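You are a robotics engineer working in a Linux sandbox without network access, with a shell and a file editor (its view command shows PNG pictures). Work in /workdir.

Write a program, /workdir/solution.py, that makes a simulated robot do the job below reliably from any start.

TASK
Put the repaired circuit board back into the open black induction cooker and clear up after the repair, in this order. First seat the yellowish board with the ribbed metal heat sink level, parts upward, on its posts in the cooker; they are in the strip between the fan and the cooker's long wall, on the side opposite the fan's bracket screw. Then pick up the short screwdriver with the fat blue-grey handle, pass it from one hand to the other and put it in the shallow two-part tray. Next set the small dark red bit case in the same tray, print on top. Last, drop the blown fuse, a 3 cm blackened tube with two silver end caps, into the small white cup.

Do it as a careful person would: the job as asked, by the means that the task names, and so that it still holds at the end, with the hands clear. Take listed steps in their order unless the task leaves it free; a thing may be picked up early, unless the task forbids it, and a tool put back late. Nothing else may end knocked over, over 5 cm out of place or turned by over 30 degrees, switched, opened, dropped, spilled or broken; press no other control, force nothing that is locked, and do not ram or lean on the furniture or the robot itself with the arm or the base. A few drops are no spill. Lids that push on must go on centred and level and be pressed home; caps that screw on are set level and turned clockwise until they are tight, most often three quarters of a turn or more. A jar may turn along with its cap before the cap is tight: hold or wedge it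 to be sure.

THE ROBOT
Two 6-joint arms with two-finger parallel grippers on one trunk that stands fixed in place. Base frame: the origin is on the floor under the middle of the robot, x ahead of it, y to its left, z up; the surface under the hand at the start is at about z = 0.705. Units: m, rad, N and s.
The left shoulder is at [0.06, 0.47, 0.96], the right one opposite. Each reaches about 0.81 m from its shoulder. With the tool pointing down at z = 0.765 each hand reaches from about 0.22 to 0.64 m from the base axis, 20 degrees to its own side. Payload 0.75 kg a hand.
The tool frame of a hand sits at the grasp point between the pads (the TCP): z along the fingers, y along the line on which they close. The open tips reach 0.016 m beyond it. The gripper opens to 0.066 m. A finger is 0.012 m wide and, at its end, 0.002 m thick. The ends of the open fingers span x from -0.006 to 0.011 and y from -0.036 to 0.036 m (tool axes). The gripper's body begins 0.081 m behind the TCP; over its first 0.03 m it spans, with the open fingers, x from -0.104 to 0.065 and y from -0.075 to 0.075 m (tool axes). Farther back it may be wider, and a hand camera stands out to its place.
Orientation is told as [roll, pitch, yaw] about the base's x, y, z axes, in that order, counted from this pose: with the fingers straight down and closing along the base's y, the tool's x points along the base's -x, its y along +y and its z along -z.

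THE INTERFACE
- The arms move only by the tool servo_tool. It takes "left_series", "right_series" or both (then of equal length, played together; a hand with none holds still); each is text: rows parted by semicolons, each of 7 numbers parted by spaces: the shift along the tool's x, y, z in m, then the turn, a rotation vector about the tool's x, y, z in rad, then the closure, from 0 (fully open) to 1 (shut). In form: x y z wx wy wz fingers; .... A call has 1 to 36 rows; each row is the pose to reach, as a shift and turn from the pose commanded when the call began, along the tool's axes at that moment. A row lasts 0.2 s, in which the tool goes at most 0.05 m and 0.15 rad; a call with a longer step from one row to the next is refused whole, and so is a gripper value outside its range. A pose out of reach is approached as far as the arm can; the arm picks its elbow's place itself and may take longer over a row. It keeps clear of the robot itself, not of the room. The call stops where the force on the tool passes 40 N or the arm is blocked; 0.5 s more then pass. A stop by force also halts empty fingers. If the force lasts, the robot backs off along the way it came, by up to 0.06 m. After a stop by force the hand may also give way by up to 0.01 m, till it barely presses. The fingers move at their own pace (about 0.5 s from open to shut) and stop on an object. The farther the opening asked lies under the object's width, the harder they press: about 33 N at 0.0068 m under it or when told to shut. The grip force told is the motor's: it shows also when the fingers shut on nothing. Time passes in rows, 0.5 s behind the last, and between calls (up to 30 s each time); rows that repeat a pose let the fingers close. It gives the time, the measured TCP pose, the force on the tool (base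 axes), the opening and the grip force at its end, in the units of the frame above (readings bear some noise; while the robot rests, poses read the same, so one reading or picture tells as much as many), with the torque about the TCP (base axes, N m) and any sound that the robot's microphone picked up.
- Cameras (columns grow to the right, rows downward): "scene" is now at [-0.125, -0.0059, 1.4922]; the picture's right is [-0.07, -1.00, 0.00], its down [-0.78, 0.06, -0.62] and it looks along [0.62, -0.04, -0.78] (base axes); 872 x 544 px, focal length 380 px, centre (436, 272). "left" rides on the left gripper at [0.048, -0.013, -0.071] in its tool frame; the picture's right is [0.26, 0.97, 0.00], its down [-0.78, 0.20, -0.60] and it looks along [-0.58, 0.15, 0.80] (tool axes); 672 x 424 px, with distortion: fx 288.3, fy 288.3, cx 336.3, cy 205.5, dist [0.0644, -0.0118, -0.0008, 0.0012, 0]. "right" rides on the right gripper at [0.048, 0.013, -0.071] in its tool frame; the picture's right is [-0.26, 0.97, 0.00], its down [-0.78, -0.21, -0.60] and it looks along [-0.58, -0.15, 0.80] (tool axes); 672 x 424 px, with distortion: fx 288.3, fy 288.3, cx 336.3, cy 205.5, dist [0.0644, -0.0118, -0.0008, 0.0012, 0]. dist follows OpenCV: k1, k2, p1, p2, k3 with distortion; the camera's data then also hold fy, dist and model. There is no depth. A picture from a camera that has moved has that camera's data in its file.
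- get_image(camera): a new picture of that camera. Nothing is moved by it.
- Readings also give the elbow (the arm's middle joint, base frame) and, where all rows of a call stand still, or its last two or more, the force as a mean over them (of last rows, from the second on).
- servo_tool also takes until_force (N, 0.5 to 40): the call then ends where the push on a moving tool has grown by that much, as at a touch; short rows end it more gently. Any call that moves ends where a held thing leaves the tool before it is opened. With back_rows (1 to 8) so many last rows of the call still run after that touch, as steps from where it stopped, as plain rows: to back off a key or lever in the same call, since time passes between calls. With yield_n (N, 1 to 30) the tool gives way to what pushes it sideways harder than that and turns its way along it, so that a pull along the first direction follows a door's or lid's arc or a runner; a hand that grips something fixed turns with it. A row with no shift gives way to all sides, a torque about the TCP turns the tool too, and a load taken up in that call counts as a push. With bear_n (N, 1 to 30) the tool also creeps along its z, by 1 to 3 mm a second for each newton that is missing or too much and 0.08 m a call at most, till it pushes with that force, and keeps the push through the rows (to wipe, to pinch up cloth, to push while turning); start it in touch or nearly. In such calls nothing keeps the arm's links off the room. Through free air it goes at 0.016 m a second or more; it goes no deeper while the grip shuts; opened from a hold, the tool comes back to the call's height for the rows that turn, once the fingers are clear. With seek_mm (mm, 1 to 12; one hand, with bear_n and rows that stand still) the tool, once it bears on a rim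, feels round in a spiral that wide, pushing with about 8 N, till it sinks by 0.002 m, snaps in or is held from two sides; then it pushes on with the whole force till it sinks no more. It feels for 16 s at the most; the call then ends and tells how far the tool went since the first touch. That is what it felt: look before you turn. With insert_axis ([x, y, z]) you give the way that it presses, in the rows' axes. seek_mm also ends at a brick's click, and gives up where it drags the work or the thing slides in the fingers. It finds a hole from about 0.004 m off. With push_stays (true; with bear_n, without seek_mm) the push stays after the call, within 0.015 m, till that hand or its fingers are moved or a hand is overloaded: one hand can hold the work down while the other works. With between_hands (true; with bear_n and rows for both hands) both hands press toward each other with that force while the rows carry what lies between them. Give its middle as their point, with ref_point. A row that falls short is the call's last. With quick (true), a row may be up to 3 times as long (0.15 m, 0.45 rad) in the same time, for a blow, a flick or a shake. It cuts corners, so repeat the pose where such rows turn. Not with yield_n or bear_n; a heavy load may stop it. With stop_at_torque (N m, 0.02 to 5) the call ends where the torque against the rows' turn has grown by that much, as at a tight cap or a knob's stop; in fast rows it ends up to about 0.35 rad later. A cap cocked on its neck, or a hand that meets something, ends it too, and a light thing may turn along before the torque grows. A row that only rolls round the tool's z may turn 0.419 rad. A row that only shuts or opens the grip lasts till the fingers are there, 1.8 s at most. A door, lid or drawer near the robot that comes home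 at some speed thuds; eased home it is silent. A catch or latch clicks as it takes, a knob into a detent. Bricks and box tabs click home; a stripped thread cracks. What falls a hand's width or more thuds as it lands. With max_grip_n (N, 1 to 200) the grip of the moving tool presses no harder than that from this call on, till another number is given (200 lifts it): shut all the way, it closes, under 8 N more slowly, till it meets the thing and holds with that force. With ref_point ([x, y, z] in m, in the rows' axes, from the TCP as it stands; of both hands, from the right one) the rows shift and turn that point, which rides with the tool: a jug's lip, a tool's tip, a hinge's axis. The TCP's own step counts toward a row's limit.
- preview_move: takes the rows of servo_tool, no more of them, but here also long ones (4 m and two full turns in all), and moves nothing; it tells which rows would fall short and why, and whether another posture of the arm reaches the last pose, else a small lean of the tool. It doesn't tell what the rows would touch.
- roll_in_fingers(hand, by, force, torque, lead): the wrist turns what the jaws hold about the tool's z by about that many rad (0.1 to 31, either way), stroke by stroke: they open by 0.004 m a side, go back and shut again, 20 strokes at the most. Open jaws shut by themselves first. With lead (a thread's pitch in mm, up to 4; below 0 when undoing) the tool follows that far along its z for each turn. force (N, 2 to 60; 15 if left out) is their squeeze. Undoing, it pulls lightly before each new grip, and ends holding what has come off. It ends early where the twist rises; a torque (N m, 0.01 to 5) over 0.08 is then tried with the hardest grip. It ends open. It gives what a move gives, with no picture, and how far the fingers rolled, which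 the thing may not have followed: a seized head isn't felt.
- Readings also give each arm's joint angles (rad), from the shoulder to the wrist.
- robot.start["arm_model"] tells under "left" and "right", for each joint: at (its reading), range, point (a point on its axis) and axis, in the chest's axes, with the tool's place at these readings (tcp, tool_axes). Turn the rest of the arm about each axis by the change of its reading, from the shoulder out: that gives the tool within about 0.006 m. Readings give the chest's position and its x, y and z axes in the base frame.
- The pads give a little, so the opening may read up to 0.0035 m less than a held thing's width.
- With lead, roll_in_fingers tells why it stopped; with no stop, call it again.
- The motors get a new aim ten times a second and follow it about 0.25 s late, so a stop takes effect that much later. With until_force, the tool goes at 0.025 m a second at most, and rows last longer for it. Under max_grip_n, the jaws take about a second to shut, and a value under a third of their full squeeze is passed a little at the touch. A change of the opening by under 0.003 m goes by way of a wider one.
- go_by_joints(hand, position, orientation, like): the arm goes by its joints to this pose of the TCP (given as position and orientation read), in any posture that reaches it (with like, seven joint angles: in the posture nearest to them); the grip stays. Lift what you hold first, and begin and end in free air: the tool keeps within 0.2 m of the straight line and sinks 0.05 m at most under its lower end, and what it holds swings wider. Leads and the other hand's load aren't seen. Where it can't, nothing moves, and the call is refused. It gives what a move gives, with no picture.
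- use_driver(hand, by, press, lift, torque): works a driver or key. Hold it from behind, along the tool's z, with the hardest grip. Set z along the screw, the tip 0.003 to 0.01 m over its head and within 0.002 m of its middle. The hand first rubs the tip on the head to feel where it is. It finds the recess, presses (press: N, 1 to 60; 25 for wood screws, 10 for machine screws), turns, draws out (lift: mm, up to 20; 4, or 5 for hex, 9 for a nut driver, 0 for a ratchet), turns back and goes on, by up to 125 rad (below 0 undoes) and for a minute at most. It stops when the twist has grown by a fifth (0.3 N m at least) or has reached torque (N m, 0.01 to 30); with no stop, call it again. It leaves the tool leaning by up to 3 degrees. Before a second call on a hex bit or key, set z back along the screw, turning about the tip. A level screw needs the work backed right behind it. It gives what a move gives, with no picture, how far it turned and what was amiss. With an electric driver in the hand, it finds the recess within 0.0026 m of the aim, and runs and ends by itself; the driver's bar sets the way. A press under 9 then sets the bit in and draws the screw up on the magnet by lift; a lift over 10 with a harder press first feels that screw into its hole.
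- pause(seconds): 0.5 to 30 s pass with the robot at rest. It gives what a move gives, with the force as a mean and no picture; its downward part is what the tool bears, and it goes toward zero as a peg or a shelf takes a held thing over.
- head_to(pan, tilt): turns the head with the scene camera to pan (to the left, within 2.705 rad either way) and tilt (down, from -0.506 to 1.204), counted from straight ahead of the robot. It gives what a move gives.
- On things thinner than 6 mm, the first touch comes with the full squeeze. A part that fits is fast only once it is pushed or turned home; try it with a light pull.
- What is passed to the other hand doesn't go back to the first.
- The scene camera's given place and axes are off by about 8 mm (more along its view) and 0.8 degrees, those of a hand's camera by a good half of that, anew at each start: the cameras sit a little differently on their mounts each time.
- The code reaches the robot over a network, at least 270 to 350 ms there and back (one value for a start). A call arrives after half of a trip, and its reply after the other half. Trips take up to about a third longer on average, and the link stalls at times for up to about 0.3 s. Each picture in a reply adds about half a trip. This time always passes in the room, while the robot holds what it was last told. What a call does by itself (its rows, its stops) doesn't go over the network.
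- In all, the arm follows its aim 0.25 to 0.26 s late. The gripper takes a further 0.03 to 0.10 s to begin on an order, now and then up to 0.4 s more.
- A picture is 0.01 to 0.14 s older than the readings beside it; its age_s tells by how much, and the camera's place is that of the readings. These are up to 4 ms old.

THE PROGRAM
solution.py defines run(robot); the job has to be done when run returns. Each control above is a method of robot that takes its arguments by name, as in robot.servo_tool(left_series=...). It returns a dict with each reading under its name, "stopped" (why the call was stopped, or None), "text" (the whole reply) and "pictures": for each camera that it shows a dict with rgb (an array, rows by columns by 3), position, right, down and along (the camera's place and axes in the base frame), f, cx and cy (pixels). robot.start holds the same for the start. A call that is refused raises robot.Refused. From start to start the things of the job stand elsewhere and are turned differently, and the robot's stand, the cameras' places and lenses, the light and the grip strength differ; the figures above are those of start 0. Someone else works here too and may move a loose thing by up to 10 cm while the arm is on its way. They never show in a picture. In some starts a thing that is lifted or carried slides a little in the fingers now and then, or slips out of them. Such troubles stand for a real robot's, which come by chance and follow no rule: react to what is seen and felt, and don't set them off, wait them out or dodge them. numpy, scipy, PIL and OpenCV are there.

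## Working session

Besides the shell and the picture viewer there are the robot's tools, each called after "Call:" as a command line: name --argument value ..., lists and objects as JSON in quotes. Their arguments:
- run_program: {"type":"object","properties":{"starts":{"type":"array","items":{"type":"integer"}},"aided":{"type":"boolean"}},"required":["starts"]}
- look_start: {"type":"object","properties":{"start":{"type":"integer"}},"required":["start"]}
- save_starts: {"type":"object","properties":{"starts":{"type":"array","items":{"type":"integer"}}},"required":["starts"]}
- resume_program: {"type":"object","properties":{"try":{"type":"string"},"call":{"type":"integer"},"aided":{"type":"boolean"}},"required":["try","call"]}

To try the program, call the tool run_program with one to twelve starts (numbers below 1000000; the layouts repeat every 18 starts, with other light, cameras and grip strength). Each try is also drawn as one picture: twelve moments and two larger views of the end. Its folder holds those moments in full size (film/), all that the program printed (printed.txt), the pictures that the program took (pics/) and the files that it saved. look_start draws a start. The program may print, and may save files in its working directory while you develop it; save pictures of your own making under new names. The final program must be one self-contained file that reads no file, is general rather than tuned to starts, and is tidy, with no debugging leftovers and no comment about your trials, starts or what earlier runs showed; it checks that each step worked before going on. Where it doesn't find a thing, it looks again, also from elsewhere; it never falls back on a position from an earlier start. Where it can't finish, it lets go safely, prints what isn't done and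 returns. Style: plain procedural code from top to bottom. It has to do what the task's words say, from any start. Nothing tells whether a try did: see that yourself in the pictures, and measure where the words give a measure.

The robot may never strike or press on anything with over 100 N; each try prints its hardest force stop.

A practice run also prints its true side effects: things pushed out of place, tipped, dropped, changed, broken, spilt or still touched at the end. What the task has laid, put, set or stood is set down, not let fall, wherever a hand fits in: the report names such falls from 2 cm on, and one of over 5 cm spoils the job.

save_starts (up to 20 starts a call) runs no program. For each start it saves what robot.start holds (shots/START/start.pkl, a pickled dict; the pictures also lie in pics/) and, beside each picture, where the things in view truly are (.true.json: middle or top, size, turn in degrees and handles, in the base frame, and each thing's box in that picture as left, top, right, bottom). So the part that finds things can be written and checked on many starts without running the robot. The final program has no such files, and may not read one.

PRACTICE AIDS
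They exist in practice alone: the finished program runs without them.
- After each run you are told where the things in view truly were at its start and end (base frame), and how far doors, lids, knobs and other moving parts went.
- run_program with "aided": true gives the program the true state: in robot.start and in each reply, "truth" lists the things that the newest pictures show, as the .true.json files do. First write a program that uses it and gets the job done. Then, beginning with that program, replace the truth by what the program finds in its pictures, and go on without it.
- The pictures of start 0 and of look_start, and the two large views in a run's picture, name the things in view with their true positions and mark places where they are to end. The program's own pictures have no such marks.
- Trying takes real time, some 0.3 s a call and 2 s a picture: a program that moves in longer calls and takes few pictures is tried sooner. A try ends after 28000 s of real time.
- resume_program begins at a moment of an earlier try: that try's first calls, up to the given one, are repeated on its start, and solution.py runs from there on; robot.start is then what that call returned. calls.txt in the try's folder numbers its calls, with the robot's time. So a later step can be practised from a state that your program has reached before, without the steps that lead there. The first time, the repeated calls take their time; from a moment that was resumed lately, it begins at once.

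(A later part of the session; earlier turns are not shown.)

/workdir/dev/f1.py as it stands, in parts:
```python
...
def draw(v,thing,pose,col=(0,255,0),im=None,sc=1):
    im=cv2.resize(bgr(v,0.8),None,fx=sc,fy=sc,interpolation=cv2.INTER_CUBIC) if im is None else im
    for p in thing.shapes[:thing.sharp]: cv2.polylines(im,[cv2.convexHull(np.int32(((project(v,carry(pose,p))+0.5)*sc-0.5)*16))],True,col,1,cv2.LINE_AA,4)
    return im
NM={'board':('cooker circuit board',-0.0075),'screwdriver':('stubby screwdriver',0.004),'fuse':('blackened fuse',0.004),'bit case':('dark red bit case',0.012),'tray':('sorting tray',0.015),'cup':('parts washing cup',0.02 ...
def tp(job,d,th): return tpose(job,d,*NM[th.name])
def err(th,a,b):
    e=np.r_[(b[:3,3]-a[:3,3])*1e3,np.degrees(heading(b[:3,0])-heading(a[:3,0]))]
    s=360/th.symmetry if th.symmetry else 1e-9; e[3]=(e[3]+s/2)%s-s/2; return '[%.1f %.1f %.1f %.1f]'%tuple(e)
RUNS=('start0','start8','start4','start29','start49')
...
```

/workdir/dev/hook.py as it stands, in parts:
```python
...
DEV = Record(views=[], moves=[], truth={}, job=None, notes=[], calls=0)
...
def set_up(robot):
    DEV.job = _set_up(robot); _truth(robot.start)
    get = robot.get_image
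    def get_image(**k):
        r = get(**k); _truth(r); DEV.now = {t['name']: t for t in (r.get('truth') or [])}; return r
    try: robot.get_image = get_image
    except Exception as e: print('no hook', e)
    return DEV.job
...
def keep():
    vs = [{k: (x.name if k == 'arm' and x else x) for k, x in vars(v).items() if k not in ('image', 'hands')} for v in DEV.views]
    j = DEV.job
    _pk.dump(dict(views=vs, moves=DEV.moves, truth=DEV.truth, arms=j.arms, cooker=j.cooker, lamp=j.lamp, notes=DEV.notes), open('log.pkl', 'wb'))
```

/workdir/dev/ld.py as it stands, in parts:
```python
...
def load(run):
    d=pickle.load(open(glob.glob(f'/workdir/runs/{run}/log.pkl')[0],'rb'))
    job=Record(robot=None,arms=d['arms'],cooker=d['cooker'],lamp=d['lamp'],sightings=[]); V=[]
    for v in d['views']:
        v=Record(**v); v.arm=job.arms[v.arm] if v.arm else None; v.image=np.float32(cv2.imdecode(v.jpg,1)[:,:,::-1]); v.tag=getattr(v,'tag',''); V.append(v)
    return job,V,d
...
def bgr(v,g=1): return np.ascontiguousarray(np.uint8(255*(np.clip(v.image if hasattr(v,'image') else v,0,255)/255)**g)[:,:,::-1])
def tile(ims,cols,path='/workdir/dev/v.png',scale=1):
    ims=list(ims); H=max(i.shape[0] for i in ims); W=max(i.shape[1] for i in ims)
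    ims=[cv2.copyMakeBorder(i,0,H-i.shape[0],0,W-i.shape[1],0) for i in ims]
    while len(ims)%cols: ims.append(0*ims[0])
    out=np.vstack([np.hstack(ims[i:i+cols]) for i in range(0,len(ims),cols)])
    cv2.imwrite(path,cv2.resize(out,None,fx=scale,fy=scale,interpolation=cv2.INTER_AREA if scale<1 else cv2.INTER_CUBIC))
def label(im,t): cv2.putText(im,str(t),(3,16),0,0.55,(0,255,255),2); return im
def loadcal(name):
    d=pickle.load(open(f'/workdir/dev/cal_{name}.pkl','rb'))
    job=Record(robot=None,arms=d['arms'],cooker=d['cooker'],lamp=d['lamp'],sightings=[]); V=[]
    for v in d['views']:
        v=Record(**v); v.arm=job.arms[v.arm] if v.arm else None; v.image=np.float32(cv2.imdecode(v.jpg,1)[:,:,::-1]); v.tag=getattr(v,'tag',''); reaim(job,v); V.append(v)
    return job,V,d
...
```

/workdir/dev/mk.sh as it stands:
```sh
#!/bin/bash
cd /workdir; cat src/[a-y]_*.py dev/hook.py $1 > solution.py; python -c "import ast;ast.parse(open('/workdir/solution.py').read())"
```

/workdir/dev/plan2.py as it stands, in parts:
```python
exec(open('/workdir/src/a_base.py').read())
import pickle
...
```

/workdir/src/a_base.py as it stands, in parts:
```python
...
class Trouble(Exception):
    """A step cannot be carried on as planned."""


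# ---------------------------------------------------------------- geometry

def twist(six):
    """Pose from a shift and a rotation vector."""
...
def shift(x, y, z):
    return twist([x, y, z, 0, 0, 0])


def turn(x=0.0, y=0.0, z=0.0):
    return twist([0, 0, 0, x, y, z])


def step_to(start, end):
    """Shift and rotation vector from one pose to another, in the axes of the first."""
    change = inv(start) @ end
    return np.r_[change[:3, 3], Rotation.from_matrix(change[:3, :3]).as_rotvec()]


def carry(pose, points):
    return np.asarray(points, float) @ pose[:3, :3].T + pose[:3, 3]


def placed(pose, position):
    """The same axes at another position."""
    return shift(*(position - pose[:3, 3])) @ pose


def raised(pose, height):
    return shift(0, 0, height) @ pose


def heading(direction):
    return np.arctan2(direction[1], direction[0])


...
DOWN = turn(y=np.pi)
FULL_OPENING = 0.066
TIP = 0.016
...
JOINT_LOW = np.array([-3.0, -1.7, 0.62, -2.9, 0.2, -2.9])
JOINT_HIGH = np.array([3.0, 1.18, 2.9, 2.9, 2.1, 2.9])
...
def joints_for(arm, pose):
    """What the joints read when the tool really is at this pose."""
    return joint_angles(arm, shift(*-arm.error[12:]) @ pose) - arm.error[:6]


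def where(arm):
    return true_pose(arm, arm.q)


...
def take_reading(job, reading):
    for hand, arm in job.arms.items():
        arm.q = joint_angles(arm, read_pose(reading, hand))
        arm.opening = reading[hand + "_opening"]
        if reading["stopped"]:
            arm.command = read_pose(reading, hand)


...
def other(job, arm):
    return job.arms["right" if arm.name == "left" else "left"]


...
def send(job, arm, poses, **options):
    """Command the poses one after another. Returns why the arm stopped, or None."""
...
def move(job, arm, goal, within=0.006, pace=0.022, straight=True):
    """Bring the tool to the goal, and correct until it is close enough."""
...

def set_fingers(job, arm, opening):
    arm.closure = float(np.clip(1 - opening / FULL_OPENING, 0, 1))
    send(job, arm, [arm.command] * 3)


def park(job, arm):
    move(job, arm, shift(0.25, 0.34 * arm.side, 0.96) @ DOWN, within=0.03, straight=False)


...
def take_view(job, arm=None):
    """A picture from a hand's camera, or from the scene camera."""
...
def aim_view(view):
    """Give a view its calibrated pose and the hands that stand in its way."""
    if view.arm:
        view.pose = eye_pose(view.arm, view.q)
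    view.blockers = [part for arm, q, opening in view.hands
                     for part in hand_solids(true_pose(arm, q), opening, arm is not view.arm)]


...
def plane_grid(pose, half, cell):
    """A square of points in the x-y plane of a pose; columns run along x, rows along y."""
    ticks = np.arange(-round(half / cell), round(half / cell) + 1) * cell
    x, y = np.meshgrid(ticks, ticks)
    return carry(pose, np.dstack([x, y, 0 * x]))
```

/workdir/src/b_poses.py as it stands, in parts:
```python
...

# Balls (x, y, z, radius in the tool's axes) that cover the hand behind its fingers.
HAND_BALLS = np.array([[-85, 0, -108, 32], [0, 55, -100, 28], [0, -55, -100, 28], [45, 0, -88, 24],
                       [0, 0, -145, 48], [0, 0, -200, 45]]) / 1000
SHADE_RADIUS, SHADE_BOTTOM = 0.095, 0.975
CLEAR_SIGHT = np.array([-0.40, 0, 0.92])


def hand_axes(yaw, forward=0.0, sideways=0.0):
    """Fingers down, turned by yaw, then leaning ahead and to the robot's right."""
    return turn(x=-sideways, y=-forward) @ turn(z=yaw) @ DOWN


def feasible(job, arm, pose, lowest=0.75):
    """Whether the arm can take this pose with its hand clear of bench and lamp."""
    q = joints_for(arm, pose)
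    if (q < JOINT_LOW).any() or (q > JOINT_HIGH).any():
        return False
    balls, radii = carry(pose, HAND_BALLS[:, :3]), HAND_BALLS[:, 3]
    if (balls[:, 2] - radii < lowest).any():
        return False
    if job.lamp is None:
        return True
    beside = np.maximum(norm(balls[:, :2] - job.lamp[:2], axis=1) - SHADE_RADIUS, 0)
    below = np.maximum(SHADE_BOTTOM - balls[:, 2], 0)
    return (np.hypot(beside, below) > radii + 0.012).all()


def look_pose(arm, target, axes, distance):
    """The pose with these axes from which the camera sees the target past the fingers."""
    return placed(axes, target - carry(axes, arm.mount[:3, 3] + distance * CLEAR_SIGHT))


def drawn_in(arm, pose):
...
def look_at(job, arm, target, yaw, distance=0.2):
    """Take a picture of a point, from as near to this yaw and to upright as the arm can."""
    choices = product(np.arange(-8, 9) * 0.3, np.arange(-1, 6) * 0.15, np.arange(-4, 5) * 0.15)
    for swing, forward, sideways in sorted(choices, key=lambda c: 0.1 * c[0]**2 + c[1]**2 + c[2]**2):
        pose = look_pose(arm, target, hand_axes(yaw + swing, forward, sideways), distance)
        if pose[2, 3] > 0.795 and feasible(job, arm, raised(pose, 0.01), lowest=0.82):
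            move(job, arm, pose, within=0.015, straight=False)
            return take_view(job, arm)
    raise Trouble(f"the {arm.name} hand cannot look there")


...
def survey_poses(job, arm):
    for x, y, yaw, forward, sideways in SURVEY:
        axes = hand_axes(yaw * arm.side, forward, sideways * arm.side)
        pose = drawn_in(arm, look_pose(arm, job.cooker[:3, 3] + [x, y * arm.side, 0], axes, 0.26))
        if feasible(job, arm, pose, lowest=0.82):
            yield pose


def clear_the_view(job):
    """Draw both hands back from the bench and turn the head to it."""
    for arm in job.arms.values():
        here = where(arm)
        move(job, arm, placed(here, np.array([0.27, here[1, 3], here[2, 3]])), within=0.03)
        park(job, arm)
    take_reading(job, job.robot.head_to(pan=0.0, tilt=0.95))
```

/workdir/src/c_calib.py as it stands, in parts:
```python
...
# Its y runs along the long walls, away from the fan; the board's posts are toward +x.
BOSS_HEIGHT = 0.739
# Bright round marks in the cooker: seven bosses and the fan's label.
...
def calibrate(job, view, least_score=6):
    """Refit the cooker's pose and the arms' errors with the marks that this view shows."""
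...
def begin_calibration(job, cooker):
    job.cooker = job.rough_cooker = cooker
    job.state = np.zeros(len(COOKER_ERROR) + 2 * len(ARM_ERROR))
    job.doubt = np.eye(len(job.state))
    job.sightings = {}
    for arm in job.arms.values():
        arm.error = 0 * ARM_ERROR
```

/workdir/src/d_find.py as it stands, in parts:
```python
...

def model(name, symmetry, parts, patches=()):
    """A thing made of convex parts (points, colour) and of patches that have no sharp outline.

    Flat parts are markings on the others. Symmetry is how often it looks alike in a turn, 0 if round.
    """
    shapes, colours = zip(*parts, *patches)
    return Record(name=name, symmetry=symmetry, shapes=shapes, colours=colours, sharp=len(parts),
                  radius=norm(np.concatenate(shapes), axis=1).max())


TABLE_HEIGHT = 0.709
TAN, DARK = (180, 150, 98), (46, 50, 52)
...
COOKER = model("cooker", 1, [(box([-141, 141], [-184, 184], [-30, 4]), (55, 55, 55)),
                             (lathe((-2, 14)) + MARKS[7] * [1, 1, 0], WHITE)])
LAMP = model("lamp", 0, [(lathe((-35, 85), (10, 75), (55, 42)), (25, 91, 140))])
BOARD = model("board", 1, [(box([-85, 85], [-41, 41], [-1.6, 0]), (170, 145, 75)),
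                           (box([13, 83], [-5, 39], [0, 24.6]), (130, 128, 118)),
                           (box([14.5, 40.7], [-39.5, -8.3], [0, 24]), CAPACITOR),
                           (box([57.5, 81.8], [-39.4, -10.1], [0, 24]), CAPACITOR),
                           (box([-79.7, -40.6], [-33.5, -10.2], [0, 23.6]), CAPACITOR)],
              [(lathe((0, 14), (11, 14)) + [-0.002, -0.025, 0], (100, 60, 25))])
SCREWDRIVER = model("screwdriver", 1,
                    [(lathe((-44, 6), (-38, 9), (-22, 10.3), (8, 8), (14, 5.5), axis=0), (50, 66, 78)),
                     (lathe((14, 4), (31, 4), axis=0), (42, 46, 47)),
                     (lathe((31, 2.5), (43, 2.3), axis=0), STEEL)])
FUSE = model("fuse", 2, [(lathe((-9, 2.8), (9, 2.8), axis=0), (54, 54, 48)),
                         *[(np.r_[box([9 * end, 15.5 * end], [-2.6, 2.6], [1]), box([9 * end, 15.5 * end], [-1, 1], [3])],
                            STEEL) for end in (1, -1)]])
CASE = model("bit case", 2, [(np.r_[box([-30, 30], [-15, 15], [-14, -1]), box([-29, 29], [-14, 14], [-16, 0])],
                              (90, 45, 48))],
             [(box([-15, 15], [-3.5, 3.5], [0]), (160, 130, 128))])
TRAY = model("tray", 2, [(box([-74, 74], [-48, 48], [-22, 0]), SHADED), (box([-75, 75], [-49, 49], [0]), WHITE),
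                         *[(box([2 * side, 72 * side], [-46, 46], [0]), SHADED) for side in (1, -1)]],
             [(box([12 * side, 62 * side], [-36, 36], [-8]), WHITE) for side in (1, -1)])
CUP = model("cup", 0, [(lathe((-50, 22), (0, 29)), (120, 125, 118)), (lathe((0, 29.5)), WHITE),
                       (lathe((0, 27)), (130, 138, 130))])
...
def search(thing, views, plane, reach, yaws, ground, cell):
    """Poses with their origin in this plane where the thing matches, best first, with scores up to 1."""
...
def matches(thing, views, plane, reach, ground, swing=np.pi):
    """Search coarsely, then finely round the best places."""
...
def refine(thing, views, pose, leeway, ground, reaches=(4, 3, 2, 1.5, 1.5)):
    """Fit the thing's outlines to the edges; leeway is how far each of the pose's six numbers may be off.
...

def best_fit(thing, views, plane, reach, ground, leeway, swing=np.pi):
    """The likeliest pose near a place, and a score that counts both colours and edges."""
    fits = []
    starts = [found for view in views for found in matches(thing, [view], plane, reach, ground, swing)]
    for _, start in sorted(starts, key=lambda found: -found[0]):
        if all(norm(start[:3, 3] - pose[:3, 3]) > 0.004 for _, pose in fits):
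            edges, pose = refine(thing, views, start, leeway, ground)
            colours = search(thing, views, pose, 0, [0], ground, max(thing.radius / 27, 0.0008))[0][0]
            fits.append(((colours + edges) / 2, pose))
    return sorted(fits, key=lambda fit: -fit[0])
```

```bash
cd /workdir; python - <<'EOF'
s=open('src/c_calib.py').read()
s=s.replace("BOSS_HEIGHT = 0.739","BOSS_HEIGHT = 0.735")
open('src/c_calib.py','w').write(s)
s=open('src/d_find.py').read()
s=s.replace("TABLE_HEIGHT = 0.709","TABLE_HEIGHT = 0.705")
s=s.replace('''def model(name, symmetry, parts, patches=()):''','''def model(name, symmetry, level, parts, patches=()):''')
s=s.replace('''Symmetry is how often it looks alike in a turn, 0 if round.
''','''Symmetry is how often it looks alike in a turn, 0 if
    round. Level is the usual height of its origin over the bench.
''')
s=s.replace("sharp=len(parts),\n","sharp=len(parts),\n                  level=TABLE_HEIGHT + level, ").replace("level,                   radius","level, radius")
for n,sy,l in (('cooker',1,0.03),('lamp',0,0.325),('board',1,0.04),('screwdriver',1,0.012),('fuse',2,0.01),('bit case',2,0.016),('tray',2,0.022),('cup',0,0.05)):
    s=s.replace('model("%s", %d,'%(n,sy),'model("%s", %d, %g,'%(n,sy,l))
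s=s[:s.index('def best_fit')]+'''def ground_at(job, place):
    """The colour that a thing at this place is seen against."""
    if job.cooker is None:
        return TAN if place[2] < 0.8 else DARK
    return DARK if (abs(carry(inv(job.cooker), place)[:2]) < [0.14, 0.185]).all() else TAN


def judge(thing, views, start, leeway, ground):
    """Refine a pose and score it by both colours and edges."""
    edges, pose = refine(thing, views, start, np.array(leeway), ground)
    colours, _ = search(thing, views, pose, 0, [0], ground, max(thing.radius / 27, 0.0008))[0]
    return (colours + edges) / 2, pose


def fits_near(job, thing, views, plane, reach, swing=np.pi):
    """Scored poses of the thing near a place, best first."""
    leeway = [0.003, 0.003, 0.002, 0.01, 0.3 if thing is FUSE else 0.01, 0.05]
    starts, fits = [], []
    for ground in {ground_at(job, place) for place in plane_grid(plane, reach, reach).reshape(-1, 3)}:
        starts += [(score, pose) for score, pose in matches(thing, views, plane, reach, ground, swing)
                   if reach < 0.05 or ground_at(job, pose[:3, 3]) == ground]
    for _, start in sorted(starts, key=lambda found: -found[0]):
        if all(norm(start[:3, 3] - pose[:3, 3]) > 0.004 for _, pose in fits):
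            fits.append(judge(thing, views, start, leeway, ground_at(job, start[:3, 3])))
    return sorted(fits, key=lambda fit: -fit[0]) or [(0.0, plane)]
'''
open('src/d_find.py','w').write(s)
s=open('src/b_poses.py').read()
a=s.index('# Balls (x'); b=s.index('def look_pose')
s=s[:a]+'''# Balls (x, y, z, radius in the tool's axes) that cover the hand behind its fingers.
HAND_BALLS = np.array([[-85, 0, -108, 32], [0, 55, -100, 28], [0, -55, -100, 28], [45, 0, -88, 24],
                       [0, 0, -145, 48], [0, 0, -200, 45]]) / 1000
SHADE_RADIUS, SHADE_BOTTOM = 0.095, 0.975
CLEAR_SIGHT = np.array([-0.40, 0, 0.92])


def hand_axes(yaw, forward=0.0, sideways=0.0):
    """Fingers down, turned by yaw, then leaning ahead and to the robot's right."""
    return turn(x=-sideways, y=-forward) @ turn(z=yaw) @ DOWN


def hands_apart(one, two):
    """The gap between two hands behind their fingers."""
    apart = norm(carry(one, HAND_BALLS[:, :3])[:, None] - carry(two, HAND_BALLS[:, :3]), axis=2)
    return (apart - HAND_BALLS[:, 3] - HAND_BALLS[:, 3:]).min()


def feasible(job, arm, pose, lowest=0.75):
    """Whether the arm can take this pose with its hand clear of bench and lamp."""
    q = joints_for(arm, pose)
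    if (q < JOINT_LOW).any() or (q > JOINT_HIGH).any():
        return False
    balls, radii = carry(pose, HAND_BALLS[:, :3]), HAND_BALLS[:, 3]
    if (balls[:, 2] - radii < lowest).any():
        return False
    beside = np.maximum(norm(balls[:, :2] - job.lamp[:2], axis=1) - SHADE_RADIUS, 0)
    below = np.maximum(SHADE_BOTTOM - balls[:, 2], 0)
    return (np.hypot(beside, below) > radii + 0.012).all()


'''+s[b:]
s=s.replace('''        if pose[2, 3] > 0.795 and feasible(job, arm, raised(pose, 0.01), lowest=0.82):''','''        if (pose[2, 3] > 0.795 and feasible(job, arm, raised(pose, 0.01), lowest=0.82)
                and hands_apart(pose, where(other(job, arm))) > 0.05):''')
open('src/b_poses.py','w').write(s)
EOF
cat > src/e_look.py <<'EOF'


# ---------------------------------------------------------------- looking for things

FOUND, LIKELY = 0.43, 0.3


def get_bearings(job):
    """Find cooker and lamp with the scene camera, then calibrate both arms on the cooker."""
    clear_the_view(job)
    for pan, tilt in [(0.0, 0.95), (0.15, 0.85), (-0.15, 1.05)]:
        take_reading(job, job.robot.head_to(pan=pan, tilt=tilt))
        job.scene = take_view(job)
        score, cooker = fits_near(job, COOKER, [job.scene], shift(0.45, 0.05, BOSS_HEIGHT), 0.2, swing=0.7)[0]
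        if score > LIKELY:
            break
    else:
        raise Trouble("the cooker was not found")
    job.lamp = fits_near(job, LAMP, [job.scene], shift(0.7, -0.1, LAMP.level), 0.25)[0][1][:3, 3]
    begin_calibration(job, shift(*cooker[:2, 3], BOSS_HEIGHT) @ turn(z=heading(cooker[:3, 0])))
    for arm in job.arms.values():
        views = []
        for pose in survey_poses(job, arm):
            move(job, arm, pose, within=0.02, straight=False)
            views.append(take_view(job, arm))
        for least_score in (14, 6):
            marks = sum(calibrate(job, view, least_score) for view in views)
        if marks < 10:
            raise Trouble(f"the {arm.name} arm could not be calibrated")
        withdraw(job, arm)


def withdraw(job, arm):
    """Park the hand by way of the bench's near edge."""
    here = where(arm)
    move(job, arm, shift(0.3, np.clip(here[1, 3], -0.2, 0.2), 0.87) @ DOWN, within=0.03, straight=False)
    park(job, arm)


def crossing(sightings, level):
    """Where lines of sight (view, pose) meet, drawn weakly toward a height."""
    rows, targets = [[0, 0, 0.05]], [0.05 * level]
    for view, pose in sightings:
        ray = pose[:3, 3] - view.pose[:3, 3]
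        across = np.eye(3) - np.outer(ray, ray) / (ray @ ray)
        rows += list(across)
        targets += list(across @ pose[:3, 3])
    return np.linalg.lstsq(rows, targets, rcond=None)[0]


def sight(job, arm, thing, place, yaws):
    """Look at a place from two sides. Returns the thing's pose if it is near there."""
    distance = 0.17 + 0.6 * thing.radius
    first = look_at(job, arm, place, yaws[0], distance)
    calibrate(job, first)
    score, pose = fits_near(job, thing, [first], shift(*place), 0.12)[0]
    if score < LIKELY:
        return None
    second = look_at(job, arm, pose[:3, 3], yaws[1], distance)
    calibrate(job, second)
    aim_view(first)
    _, again = fits_near(job, thing, [second], pose, 0.03, swing=0.4)[0]
    centre = crossing([(first, pose), (second, again)], place[2])
    if abs(centre[2] - thing.level) < 0.006:
        centre[2] = thing.level
    score, pose = fits_near(job, thing, [first, second], placed(pose, centre), 0.006, swing=0.2)[0]
    return pose if score > FOUND and TABLE_HEIGHT - 0.002 < pose[2, 3] < TABLE_HEIGHT + 0.08 else None


def places_to_look(job, thing, hint):
    """Where the thing may be, likeliest first."""
    if hint is not None:
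        yield hint
    if thing.radius > 0.03 and thing is not SCREWDRIVER:
        plane = shift(*job.cooker[:2, 3] + [0.05, -0.08], thing.level)
        yield from [pose[:3, 3] for _, pose in fits_near(job, thing, [job.scene], plane, 0.3)[:3]]
    spots = [(-0.02, 0.09), (0.06, 0.09), (-0.06, -0.03), (0.06, -0.08), (-0.03, -0.26), (0.12, -0.26), (0.2, 0.05)]
    yield from [np.r_[carry(job.cooker, [x, y, 0])[:2], thing.level] for x, y in spots]


def find(job, arm, thing, hint=None):
    """Look for the thing until it is found, the second time from other sides."""
    for yaws in ([0.1, -1.3 * arm.side], [-0.8 * arm.side, 0.7 * arm.side]):
        for place in places_to_look(job, thing, hint):
            try:
                pose = sight(job, arm, thing, place, yaws)
            except OutOfReach:
                continue
            if pose is not None:
                return pose
    raise Trouble(f"the {thing.name} was not found")


def confirm(job, arm, thing, pose):
    """Look from where the hand is. Returns the thing's pose afresh, or None if it has gone."""
    score, pose = fits_near(job, thing, [take_view(job, arm)], pose, 0.008, swing=0.2)[0]
    return pose if score > LIKELY else None
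EOF
sed -i 's/raise Trouble(f"the {arm.name} hand cannot look there")/raise OutOfReach(f"the {arm.name} hand cannot look there")/' src/b_poses.py
python - <<'EOF'
s=open('/workdir/src/a_base.py').read()
s=s.replace('''    """A step cannot be carried on as planned."""
''','''    """A step cannot be carried on as planned."""


class OutOfReach(Trouble):
    """No pose of the arm serves the purpose."""
''')
s=s.replace('''def set_fingers(job, arm, opening):
    arm.closure = float(np.clip(1 - opening / FULL_OPENING, 0, 1))
    send(job, arm, [arm.command] * 3)
''','''def set_fingers(job, arm, opening, force=200):
    arm.closure = float(np.clip(1 - opening / FULL_OPENING, 0, 1))
    send(job, arm, [arm.command] * 5, max_grip_n=force)
''')
open('/workdir/src/a_base.py','w').write(s)
EOF
cat > dev/f9.py <<'EOF'
exec(open('/workdir/dev/f1.py').read())
ims=[]
for nm in RUNS:
    job,V,d=loadcal(nm); v=V[0]; t=time.time(); job.cooker=None
    F=fits_near(job,COOKER,[v],shift(0.45,0.05,0.735),0.2,0.7); s,p=F[0]; print(nm,'ck',['%.2f'%f[0] for f in F],err(COOKER,d['true'],p),end=' '); im=draw(v,COOKER,p)
    F=fits_near(job,LAMP,[v],shift(0.7,-0.1,1.03),0.25); l=F[0][1]; print('lamp',['%.2f'%f[0] for f in F],(l[:2,3]-d['lamp'][:2])*1e3,l[2,3]);draw(v,LAMP,l,im=im)
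    job.cooker=d['true']
    for th in (TRAY,CASE,CUP,BOARD):
        if NM[th.name][0] not in d['truth']: continue
        F=fits_near(job,th,[v],shift(*job.cooker[:2,3]+[0.05,-0.08],th.level),0.3); print('   ',th.name,*['%.2f@%.0f'%(s,1e3*norm(q[:3,3]-tp(job,d,th)[:3,3])) for s,q in F],end=' '); draw(v,th,F[0][1],im=im)
    print('%.0fs'%(time.time()-t)); ims.append(im[30:400,150:720])
tile(ims,3)
EOF
python dev/f9.py
```

```text
start0 ck ['0.55'] [12.3 2.0 -6.5 0.2] lamp ['0.24'] [-2.24 -3.76] 1.0354801569184873
    tray 0.72@3 0.23@211 0.23@339     bit case 0.74@7     cup 0.54@10 0.38@388 0.28@113 0.25@131 0.24@206 0.23@399     board 0.40@172 0.34@155 0.33@246 29s
start8 ck ['0.49'] [-2.7 4.7 -5.9 0.6] lamp ['0.36'] [-9.4   1.02] 1.0336157766036447
    tray 0.72@13 0.25@187 0.20@313     bit case 0.73@13     cup 0.42@11 0.41@590 0.26@455 0.21@251 0.17@438 0.17@136     board 0.67@12 0.46@63 0.36@237 0.33@189 0.32@122 28s
start4 ck ['0.54'] [20.1 23.9 -4.1 0.9] lamp ['0.26', '0.20'] [28.9   2.81] 1.032125044204593
    tray 0.59@25 0.29@200 0.21@332     bit case 0.68@25     cup 0.51@573 0.47@338 0.44@37 0.32@391     board 0.39@141 0.39@222 0.36@120 0.33@233 30s
start29 ck ['0.44'] [14.0 6.5 -4.7 0.6] lamp ['0.36'] [ 4.42 11.53] 1.0366450036609753
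    tray 0.66@12 0.30@452 0.27@348     bit case 0.71@15     cup 0.47@560 0.43@379 0.39@13 0.26@245 0.25@198 0.24@198 0.23@133     board 0.39@220 0.37@277 0.35@200 0.31@122 32s
start49 ck ['0.62'] [23.9 2.8 -6.3 0.3] lamp ['0.27'] [ 13.35 -13.04] 1.0305542446470655
    tray 0.63@18 0.33@211 0.21@328     bit case 0.74@17     cup 0.47@23 0.36@422 0.30@103 0.25@191 0.25@130 0.24@459 0.20@446     board 0.37@241 0.36@242 0.35@187 0.31@204 31s
```

View /workdir/dev/v.png

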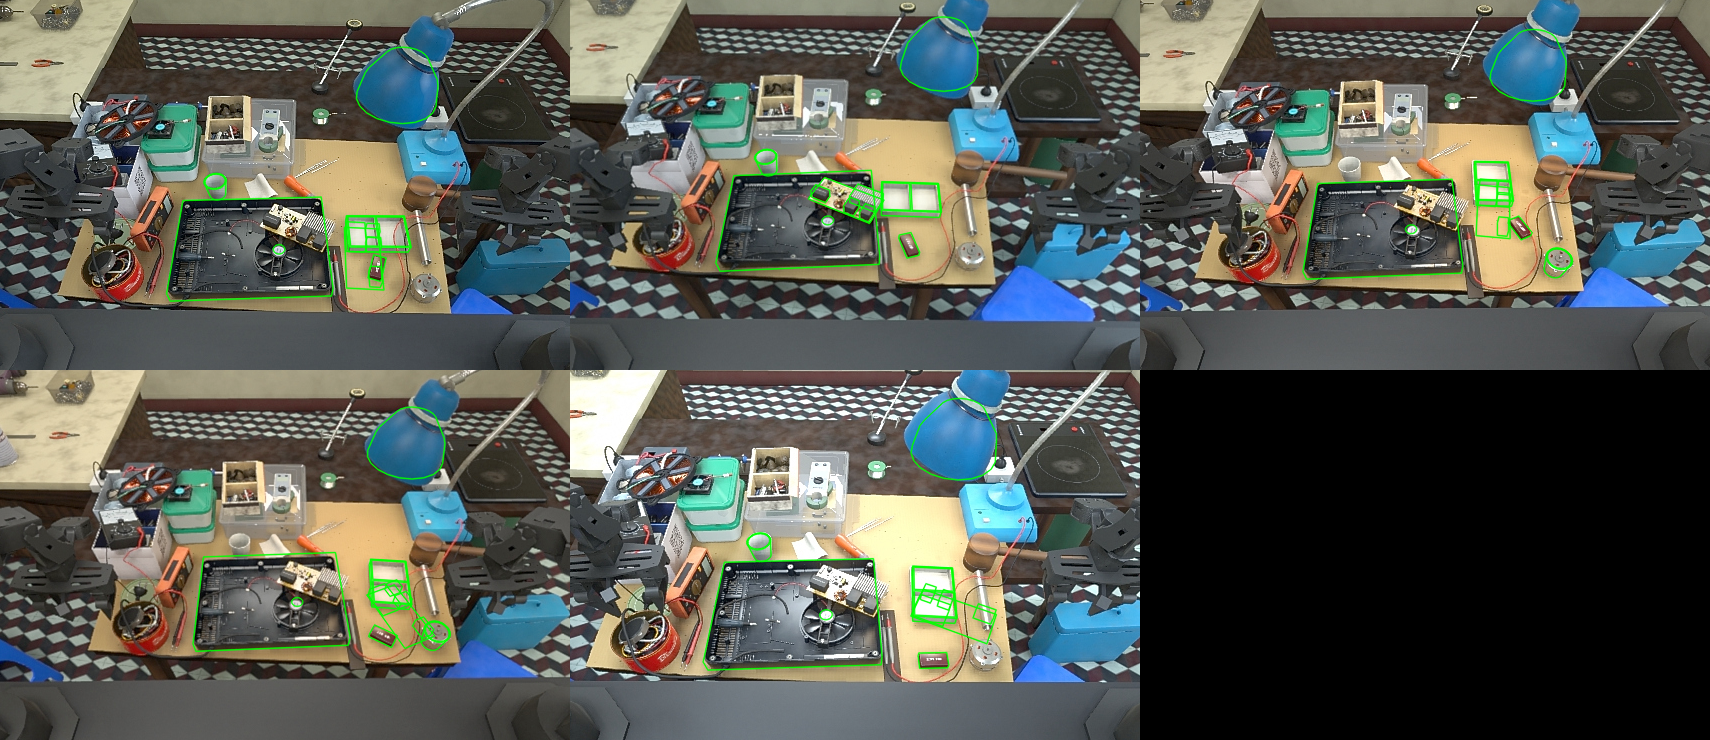

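```bash
cd /workdir; python - <<'EOF'
s=open('src/e_look.py').read()
a=s.index('def places_to_look'); b=s.index('def find(')
s=s[:a]+'''def places_to_look(job, arm, thing, hint):
    """Where the thing may be, likeliest first."""
    if hint is not None:
        yield hint
    if thing in (TRAY, CASE, CUP):
        plane = shift(job.cooker[0, 3] + 0.06, job.cooker[1, 3] + 0.15 * arm.side, thing.level)
        yield from [pose[:3, 3] for _, pose in fits_near(job, thing, [job.scene], plane, 0.26)[:3]]
    for x, y in [(0, 0.09), (0.08, 0.09), (-0.06, 0), (0.06, -0.08), (-0.04, 0.25), (0.1, 0.25), (0.2, 0.05)]:
        yield np.r_[carry(job.cooker, [x, y * arm.side, 0])[:2], thing.level]


'''+s[b:]
s=s.replace("places_to_look(job, thing, hint)","places_to_look(job, arm, thing, hint)")
s=s.replace('''    return Record(name=name''','''    return Record(name=name''')
open('src/e_look.py','w').write(s)
s=open('src/d_find.py').read()
s=s.replace("return Record(name=name, symmetry","return Record(name=name, symmetry")
open('src/d_find.py','w').write(s)
EOF
cat > src/f_hold.py <<'EOF'


# ---------------------------------------------------------------- taking hold

def grip_at(tips, yaw, lean):
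    """A hand pose with its fingertips at a point, turned by yaw and leaning about its closing line."""
    return shift(*tips) @ turn(z=yaw) @ DOWN @ turn(y=-lean) @ shift(0, 0, -TIP)


def holds(arm, width):
    return width - 0.005 < arm.opening < width + 0.004


def pick(job, arm, thing, pose, grip, width, opening, force=200):
    """Close the hand on a thing, at a grip given in the thing's frame.

    Returns the thing's pose in the hand, or None if it had gone or was missed.
    """
    set_fingers(job, arm, opening)
    move(job, arm, raised(pose @ grip, 0.07), within=0.02, straight=False)
    for height in (0.04, 0.02):
        move(job, arm, raised(pose @ grip, height), within=0.003)
        pose = confirm(job, arm, thing, pose)
        if pose is None:
            move(job, arm, raised(where(arm), 0.05))
            return None
    move(job, arm, pose @ grip, within=0.0015, pace=0.008)
    set_fingers(job, arm, 0, force)
    if holds(arm, width):
        held = inv(where(arm)) @ pose
        return shift(0, (inv(pose) @ where(arm) @ inv(grip))[1, 3] * 0, 0) @ held
    let_go(job, arm, opening)
    return None


def let_go(job, arm, opening, rise=0.06):
    set_fingers(job, arm, opening)
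    move(job, arm, raised(where(arm), 0.025), pace=0.01)
    move(job, arm, raised(where(arm), rise - 0.025), within=0.02)
EOF
cat >> dev/hook.py <<'EOF'
NAMES = {'board': ('cooker circuit board', -0.0117), 'screwdriver': ('stubby screwdriver', 0), 'fuse': ('blackened fuse', 0), 'bit case': ('dark red bit case', 0.008), 'tray': ('sorting tray', 0.011), 'cup': ('parts washing cup', 0.025)}
def true_cooker():
    T = DEV.truth
    if not hasattr(DEV, 'ck'):
        c = np.array(T['induction cooker base']['centre']) if 'induction cooker base' in T else DEV.job.cooker[:3, 3]
        DEV.ck = shift(0.4026 + round((c[0] - 0.4) / 0.05) * 0.05, 0.084 + round((c[1] - 0.084) / 0.05) * 0.05, 0.735) @ turn(z=np.radians(2))
    return DEV.ck
def versus(thing, pose):
    n, dz = NAMES[thing.name]; t = getattr(DEV, 'now', {}).get(n)
    if not t or pose is None: return '[?]'
    P = DEV.job.cooker @ inv(true_cooker()) @ shift(*t['centre']) @ turn(z=np.radians(t['yaw'])) @ shift(0, 0, dz)
    s = 360 / thing.symmetry if thing.symmetry else 1e-9
    return '[%.1f %.1f %.1f %.0f t%d]' % (*((pose - P)[:3, 3] * 1e3), (np.degrees(heading(pose[:3, 0]) - heading(P[:3, 0])) + s / 2) % s - s / 2, t['tilt'])
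def mm(six): return '(%.1f %.1f %.1f|%.1f %.1f %.1f)' % (*(six[:3] * 1e3), *np.degrees(six[3:]))
_fits_near = fits_near
def fits_near(job, thing, views, plane, reach, swing=np.pi):
    F = _fits_near(job, thing, views, plane, reach, swing)
    DEV.notes.append(('fit', thing.name, [v.n for v in views], plane, reach, F, [v.pose for v in views]))
    if thing.name in NAMES and getattr(DEV, 'loud', 0): print(' fit', thing.name, [v.n for v in views], *['%.2f' % f[0] for f in F[:2]], versus(thing, F[0][1]))
    return F
EOF
cat > dev/exp2.py <<'EOF'
def run(robot):
    job = set_up(robot); DEV.loud = 1; t0 = _time.time()
    try:
        get_bearings(job); print('cal', mm(step_to(true_cooker(), job.cooker)), '%.0fs' % (_time.time() - t0))
        pose = find(job, job.arms['right'], BOARD)
        seat = job.cooker @ shift(0.085, -0.0725, -0.0184) @ turn(z=-np.pi / 2)
        for lean, hand in product(np.arange(0.1, 0.75, 0.05), ('right', 'left')):
            arm = job.arms[hand]; grip = grip_at([0.0276, -0.017, 0.013], np.pi / 2, lean)
            if all(feasible(job, arm, p @ grip) for p in (pose, seat, raised(seat, 0.05), raised(pose, 0.05))): break
        print(hand, lean)
        if hand == 'left': withdraw(job, job.arms['right']); move(job, arm, shift(0.3, 0.15, 0.87) @ DOWN, within=0.03, straight=False)
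        held = pick(job, arm, BOARD, pose, grip, 0.026, 0.036); print('open %.1f' % (arm.opening * 1e3), held is not None and mm(step_to(inv(grip), held)))
        def measure(tag):
            global_held = where(arm) @ held
            take_reading(job, robot.pause(seconds=0.5)); v = take_view(job, arm)
            s, p = judge(BOARD, [v], where(arm) @ held, [0.003] * 3 + [0.05] * 3, DARK)
            print(tag, '%.2f' % s, 'slid', mm(step_to(where(arm) @ held, p)), 'seat', mm(step_to(seat, p)), versus(BOARD, p)); return inv(where(arm)) @ p
        held = measure('closed')
        move(job, arm, raised(where(arm), 0.025), pace=0.008); held = measure('lifted')
        for h, w in ((0.05, 0.003), (0.036, 0.0015), (0.02, 0.0012), (0.006, 0.0012)):
            n = len(DEV.moves); move(job, arm, raised(seat, h) @ inv(held), within=w, pace=0.008); held = measure('h%.0f n%d' % (h * 1e3, len(DEV.moves) - n))
        move(job, arm, raised(seat, -0.002) @ inv(held), within=0.01, pace=0.004); held = measure('down')
        set_fingers(job, arm, 0.034); held = measure('open')
        let_go(job, arm, 0.034); p = confirm(job, arm, BOARD, seat); print('end', p is not None and mm(step_to(seat, p)))
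        withdraw(job, arm); take_view(job); print('%.0fs' % (_time.time() - t0))
    finally: keep()
EOF
dev/mk.sh dev/exp2.py
```

```text
(no output)
```

Call:
run_program --starts '[0,8]' --aided true

```text
start 0: the program ran to its end; ended at 203 s after 91 calls; force stops 0; side effects: none; picture: runs/009_start0/film.png
truly, at the start (base frame, m): cooker circuit board middle [0.446, -0.029, 0.756], turned -116.0 degrees; cooker's board posts top [0.491, 0.015, 0.715], turned -88.0 degrees; stubby screwdriver middle [0.372, 0.218, 0.717], turned -90.0 degrees; sorting tray middle [0.45, -0.23, 0.716], turned -90.0 degrees; dark red bit case middle [0.349, -0.221, 0.713], turned -18.0 degrees; blackened fuse middle [0.38, 0.139, 0.716], turned -90.0 degrees; parts washing cup middle [0.59, 0.19, 0.73], turned -90.0 degrees; lamp shade middle [0.605, -0.242, 1.047], turned to -0.0 degrees (shut -25.0, open 25.0); red-tipped tester probe middle [0.338, -0.123, 0.716], turned 3.0 degrees; black-tipped tester probe middle [0.336, -0.11, 0.716], turned 3.0 degrees; flat steel bar middle [0.312, -0.122, 0.708], turned -178.0 degrees; red tester lead middle [0.426, -0.312, 0.732]; black tester lead middle [0.411, -0.323, 0.732]; fan motor middle [0.289, -0.32, 0.726], turned -70.0 degrees; induction cooker base middle [0.398, 0.084, 0.725], turned -88.0 degrees; cooker fan rotor middle [0.381, 0.016, 0.718], turned to -0.0 degrees (shut 0.0, open 360.0)
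truly, at the end (base frame, m): cooker circuit board middle [0.492, 0.015, 0.728], turned -88.0 degrees; cooker's board posts top [0.491, 0.015, 0.715], turned -88.0 degrees; stubby screwdriver middle [0.372, 0.218, 0.717], turned -90.0 degrees; sorting tray middle [0.45, -0.23, 0.716], turned -90.0 degrees; dark red bit case middle [0.349, -0.221, 0.713], turned -18.0 degrees; blackened fuse middle [0.38, 0.139, 0.715], turned -90.0 degrees; parts washing cup middle [0.59, 0.19, 0.73], turned -90.0 degrees; cooker mains cord middle [0.292, 0.37, 0.752]; stiff wire offcut middle [0.316, 0.375, 0.755], turned -5.0 degrees; stiff wire offcut middle [0.329, 0.379, 0.757], turned 53.0 degrees; stiff wire offcut middle [0.307, 0.398, 0.753], turned -9.0 degrees; stiff wire offcut middle [0.311, 0.393, 0.747], turned 128.0 degrees; turntable motor middle [0.326, 0.415, 0.757], turned -81.0 degrees; relay middle [0.312, 0.365, 0.74], turned -103.0 degrees; bridge rectifier middle [0.281, 0.389, 0.734], turned -119.0 degrees; fan motor middle [0.289, -0.32, 0.726], turned -70.0 degrees
truly, parts that move: lamp shade turns from -25 (shut) to 25 (open) degrees: -0 at the start, -0 to -0 on the way, -0 at the end; cooker fan rotor turns from 0 (shut) to 360 (open) degrees: -0 at the start, -0 to -0 on the way, -0 at the end; digital multimeter dial turns from 0 (shut) to 135 (open) degrees: -0 at the start, -0 to -0 on the way, -0 at the end; torch switch slides from 0 (shut) to 5 (open) mm: 0 at the start, 0 to 0 on the way, 0 at the end
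cal (3.4 4.5 0.0|0.0 0.0 0.8) 179s
 fit board [15] 0.65 0.29 [-0.5 -0.2 0.7 -0 t0]
 fit board [16] 0.78 [-0.6 -0.2 0.6 -1 t0]
 fit board [15, 16] 0.74 [-0.5 -0.2 0.8 -1 t0]
right 0.20000000000000004
 fit board [17] 0.60 [-0.6 0.1 0.7 -0 t0]
 fit board [18] 0.53 [-0.5 0.3 0.9 -1 t0]
open 26.5 (0.7 0.5 -1.3|-0.2 -0.0 -0.1)
closed 0.51 slid (-1.4 -0.3 0.3|-1.3 0.0 -0.2) seat (40.2 -45.6 28.9|-1.5 0.2 -28.8) [-1.1 -0.3 1.2 -1 t0]
lifted 0.42 slid (-0.2 0.5 -0.3|0.6 0.4 0.2) seat (41.4 -46.7 48.4|-1.3 0.0 -28.6) [-1.1 -0.5 -0.3 -1 t1]
h50 n2 0.54 slid (0.8 -0.4 -0.3|-0.8 -0.5 -0.3) seat (0.0 0.6 50.9|-0.8 -0.0 -0.3) [-0.4 -0.5 0.2 -0 t1]
h36 n2 0.47 slid (-0.8 0.7 0.4|1.4 0.3 0.2) seat (-1.3 1.7 35.7|1.4 0.3 0.2) [-0.2 -0.2 1.0 -1 t2]
h20 n1 0.50 slid (0.1 -0.1 -0.8|-0.6 0.1 0.0) seat (0.2 -0.2 19.6|-0.5 0.3 0.2) [-0.1 0.3 -0.1 0 t0]
h6 n5 0.53 slid (0.2 0.3 0.5|-0.0 0.0 0.1) seat (-0.3 0.8 7.4|0.2 0.0 0.3) [-0.2 -0.1 0.7 -1 t1]
down 0.52 slid (0.1 0.2 -0.3|-0.1 0.1 -0.3) seat (-0.9 2.1 1.0|0.2 0.4 -0.2) [0.1 0.4 0.3 -0 t1]
open 0.54 slid (0.8 -1.0 -0.8|-1.0 -0.5 0.3) seat (-1.0 1.9 0.3|-0.7 0.2 0.0) [-0.1 -0.4 0.6 0 t0]
 fit board [27] 0.65 [-0.5 -0.1 0.6 0 t0]
end (-0.4 1.4 0.3|-0.2 -0.1 0.2)
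343s

start 8: the program ran to its end; ended at 217 s after 103 calls; force stops 0; side effects: none; picture: runs/009_start8/film.png
truly, at the start (base frame, m): cooker circuit board middle [0.546, 0.021, 0.756], turned -116.0 degrees; cooker's board posts top [0.591, 0.065, 0.715], turned -88.0 degrees; stubby screwdriver middle [0.472, 0.268, 0.717], turned -90.0 degrees; sorting tray middle [0.573, -0.144, 0.716], turned 88.0 degrees; dark red bit case middle [0.428, -0.133, 0.713], turned 18.0 degrees; blackened fuse middle [0.48, 0.189, 0.716], turned -90.0 degrees; parts washing cup middle [0.69, 0.24, 0.73], turned -90.0 degrees; red-tipped tester probe middle [0.438, -0.073, 0.716], turned 3.0 degrees; black-tipped tester probe middle [0.436, -0.06, 0.716], turned 3.0 degrees; flat steel bar middle [0.412, -0.072, 0.708], turned -178.0 degrees; fan bracket screw middle [0.417, 0.073, 0.729], turned -88.0 degrees; fan motor middle [0.389, -0.27, 0.726], turned -70.0 degrees; cooker fan rotor middle [0.481, 0.066, 0.718], turned to -0.0 degrees (shut 0.0, open 360.0); induction cooker base middle [0.498, 0.133, 0.725], turned -88.0 degrees; cooker mains cord middle [0.392, 0.42, 0.752]; red meter probe middle [0.419, 0.355, 0.71], turned 176.0 degrees
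truly, at the end (base frame, m): cooker circuit board middle [0.589, 0.066, 0.728], turned -88.0 degrees; cooker's board posts top [0.591, 0.065, 0.715], turned -88.0 degrees; stubby screwdriver middle [0.472, 0.268, 0.717], turned -90.0 degrees; sorting tray middle [0.573, -0.144, 0.716], turned 88.0 degrees; dark red bit case middle [0.428, -0.133, 0.713], turned 18.0 degrees; parts washing cup middle [0.69, 0.24, 0.73], turned -90.0 degrees; cooker mains cord middle [0.392, 0.42, 0.752]; stiff wire offcut middle [0.416, 0.425, 0.755], turned -5.0 degrees; bridge rectifier middle [0.381, 0.439, 0.734], turned -119.0 degrees; relay middle [0.412, 0.415, 0.74], turned -103.0 degrees; stiff wire offcut middle [0.407, 0.448, 0.753], turned -9.0 degrees; stiff wire offcut middle [0.411, 0.443, 0.747], turned 128.0 degrees; fan motor middle [0.389, -0.27, 0.726], turned -70.0 degrees; stiff wire offcut middle [0.429, 0.429, 0.757], turned 53.0 degrees; turntable motor middle [0.426, 0.465, 0.757], turned -81.0 degrees; red biscuit tin middle [0.413, 0.443, 0.737], turned -90.0 degrees
truly, parts that move: cooker fan rotor turns from 0 (shut) to 360 (open) degrees: -0 at the start, -0 to -0 on the way, -0 at the end; torch switch slides from 0 (shut) to 5 (open) mm: 0 at the start, 0 to 0 on the way, 0 at the end; digital multimeter dial turns from 0 (shut) to 135 (open) degrees: -0 at the start, -0 to -0 on the way, -0 at the end
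cal (-4.4 0.9 0.0|0.0 0.0 0.3) 179s
 fit board [15] 0.66 0.26 [-0.4 0.4 1.1 -0 t0]
 fit board [16] 0.73 [-0.7 0.8 0.7 -1 t0]
 fit board [15, 16] 0.70 [-1.0 0.4 1.7 -1 t0]
left 0.7000000000000002
 fit board [17] 0.61 [-0.7 0.1 0.2 -0 t0]
 fit board [18] 0.54 [-0.6 -0.1 0.3 -0 t0]
open 26.7 (0.2 0.9 -0.9|0.2 0.2 -0.5)
closed 0.48 slid (0.1 -1.5 0.7|0.9 0.3 0.5) seat (41.2 -47.6 28.7|1.0 0.6 -27.6) [-0.0 -1.3 1.0 -1 t0]
lifted 0.52 slid (-0.3 -1.4 0.3|-0.8 -0.4 0.3) seat (39.2 -48.8 51.4|-0.1 0.5 -26.8) [-1.3 0.6 0.7 0 t0]
h50 n3 0.59 slid (0.2 0.4 -0.7|0.4 -0.3 -0.3) seat (0.2 -0.4 47.9|0.1 -0.3 -0.3) [-1.3 -0.7 0.2 -0 t0]
h36 n6 0.60 slid (-0.0 0.5 0.4|-0.1 0.1 0.2) seat (-1.3 0.3 34.0|-0.3 0.3 0.2) [-0.7 -0.2 0.3 0 t0]
h20 n4 0.62 slid (-0.3 -0.3 -0.4|0.1 0.0 -0.1) seat (0.4 0.1 18.5|-0.2 -0.3 -0.3) [-0.8 0.1 -0.2 -0 t1]
h6 n1 0.59 slid (0.2 -0.1 0.4|0.2 -0.0 0.0) seat (0.0 -0.5 7.2|0.1 -0.2 0.0) [-0.4 -0.5 0.5 0 t1]
down 0.59 slid (-0.3 -0.2 -0.3|-0.6 0.0 0.2) seat (1.3 0.0 0.7|-0.3 -0.1 0.1) [-0.9 0.3 0.0 0 t0]
open 0.51 slid (-1.4 -0.8 -1.3|-1.2 0.2 0.9) seat (0.4 -0.5 0.6|-1.4 0.2 0.9) [-0.4 -0.9 0.9 -0 t0]
 fit board [27] 0.65 [-0.5 -0.0 0.4 -0 t0]
end (-1.5 -1.5 0.1|0.2 0.3 -0.2)
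366s
```

```bash
cd /workdir; cat > dev/s2.py <<'EOF'
exec(open('/workdir/dev/ld.py').read())
ims=[]
for r in sys.argv[1].split(','):
    job,V,d=load(r); ims+=[label(bgr(V[k],0.8)[:424,:672],k) for k in eval(sys.argv[2]) if k<len(V)]
cols=int(sys.argv[3]); tile(ims,cols,scale=min(1,2.4/cols))
EOF
python dev/s2.py 009_start0,009_start8 "[18,21,25,27]" 4; tail -42 runs/009_start0/calls.txt | awk '{printf "%s:%s ", $2, substr($4,1,3)}'
```

```text
140.8:get 143.4:ser 144.6:ser 145.7:ser 147.8:ser 149.3:pau 149.7:get 152.5:ser 153.8:ser 155.2:pau 155.6:get 160.2:ser 161.4:ser 162.8:pau 163.2:get 165.1:ser 166.3:ser 167.8:pau 168.3:get 170.5:ser 171.9:pau 172.3:get 174.1:ser 175.2:ser 176.3:ser 177.4:ser 178.6:ser 180.0:pau 180.4:get 182.4:ser 183.8:pau 184.2:get 186.8:ser 188.2:pau 188.6:get 191.2:ser 192.7:ser 194.0:ser 194.4:get 198.1:ser 202.2:ser 202.5:get 
```

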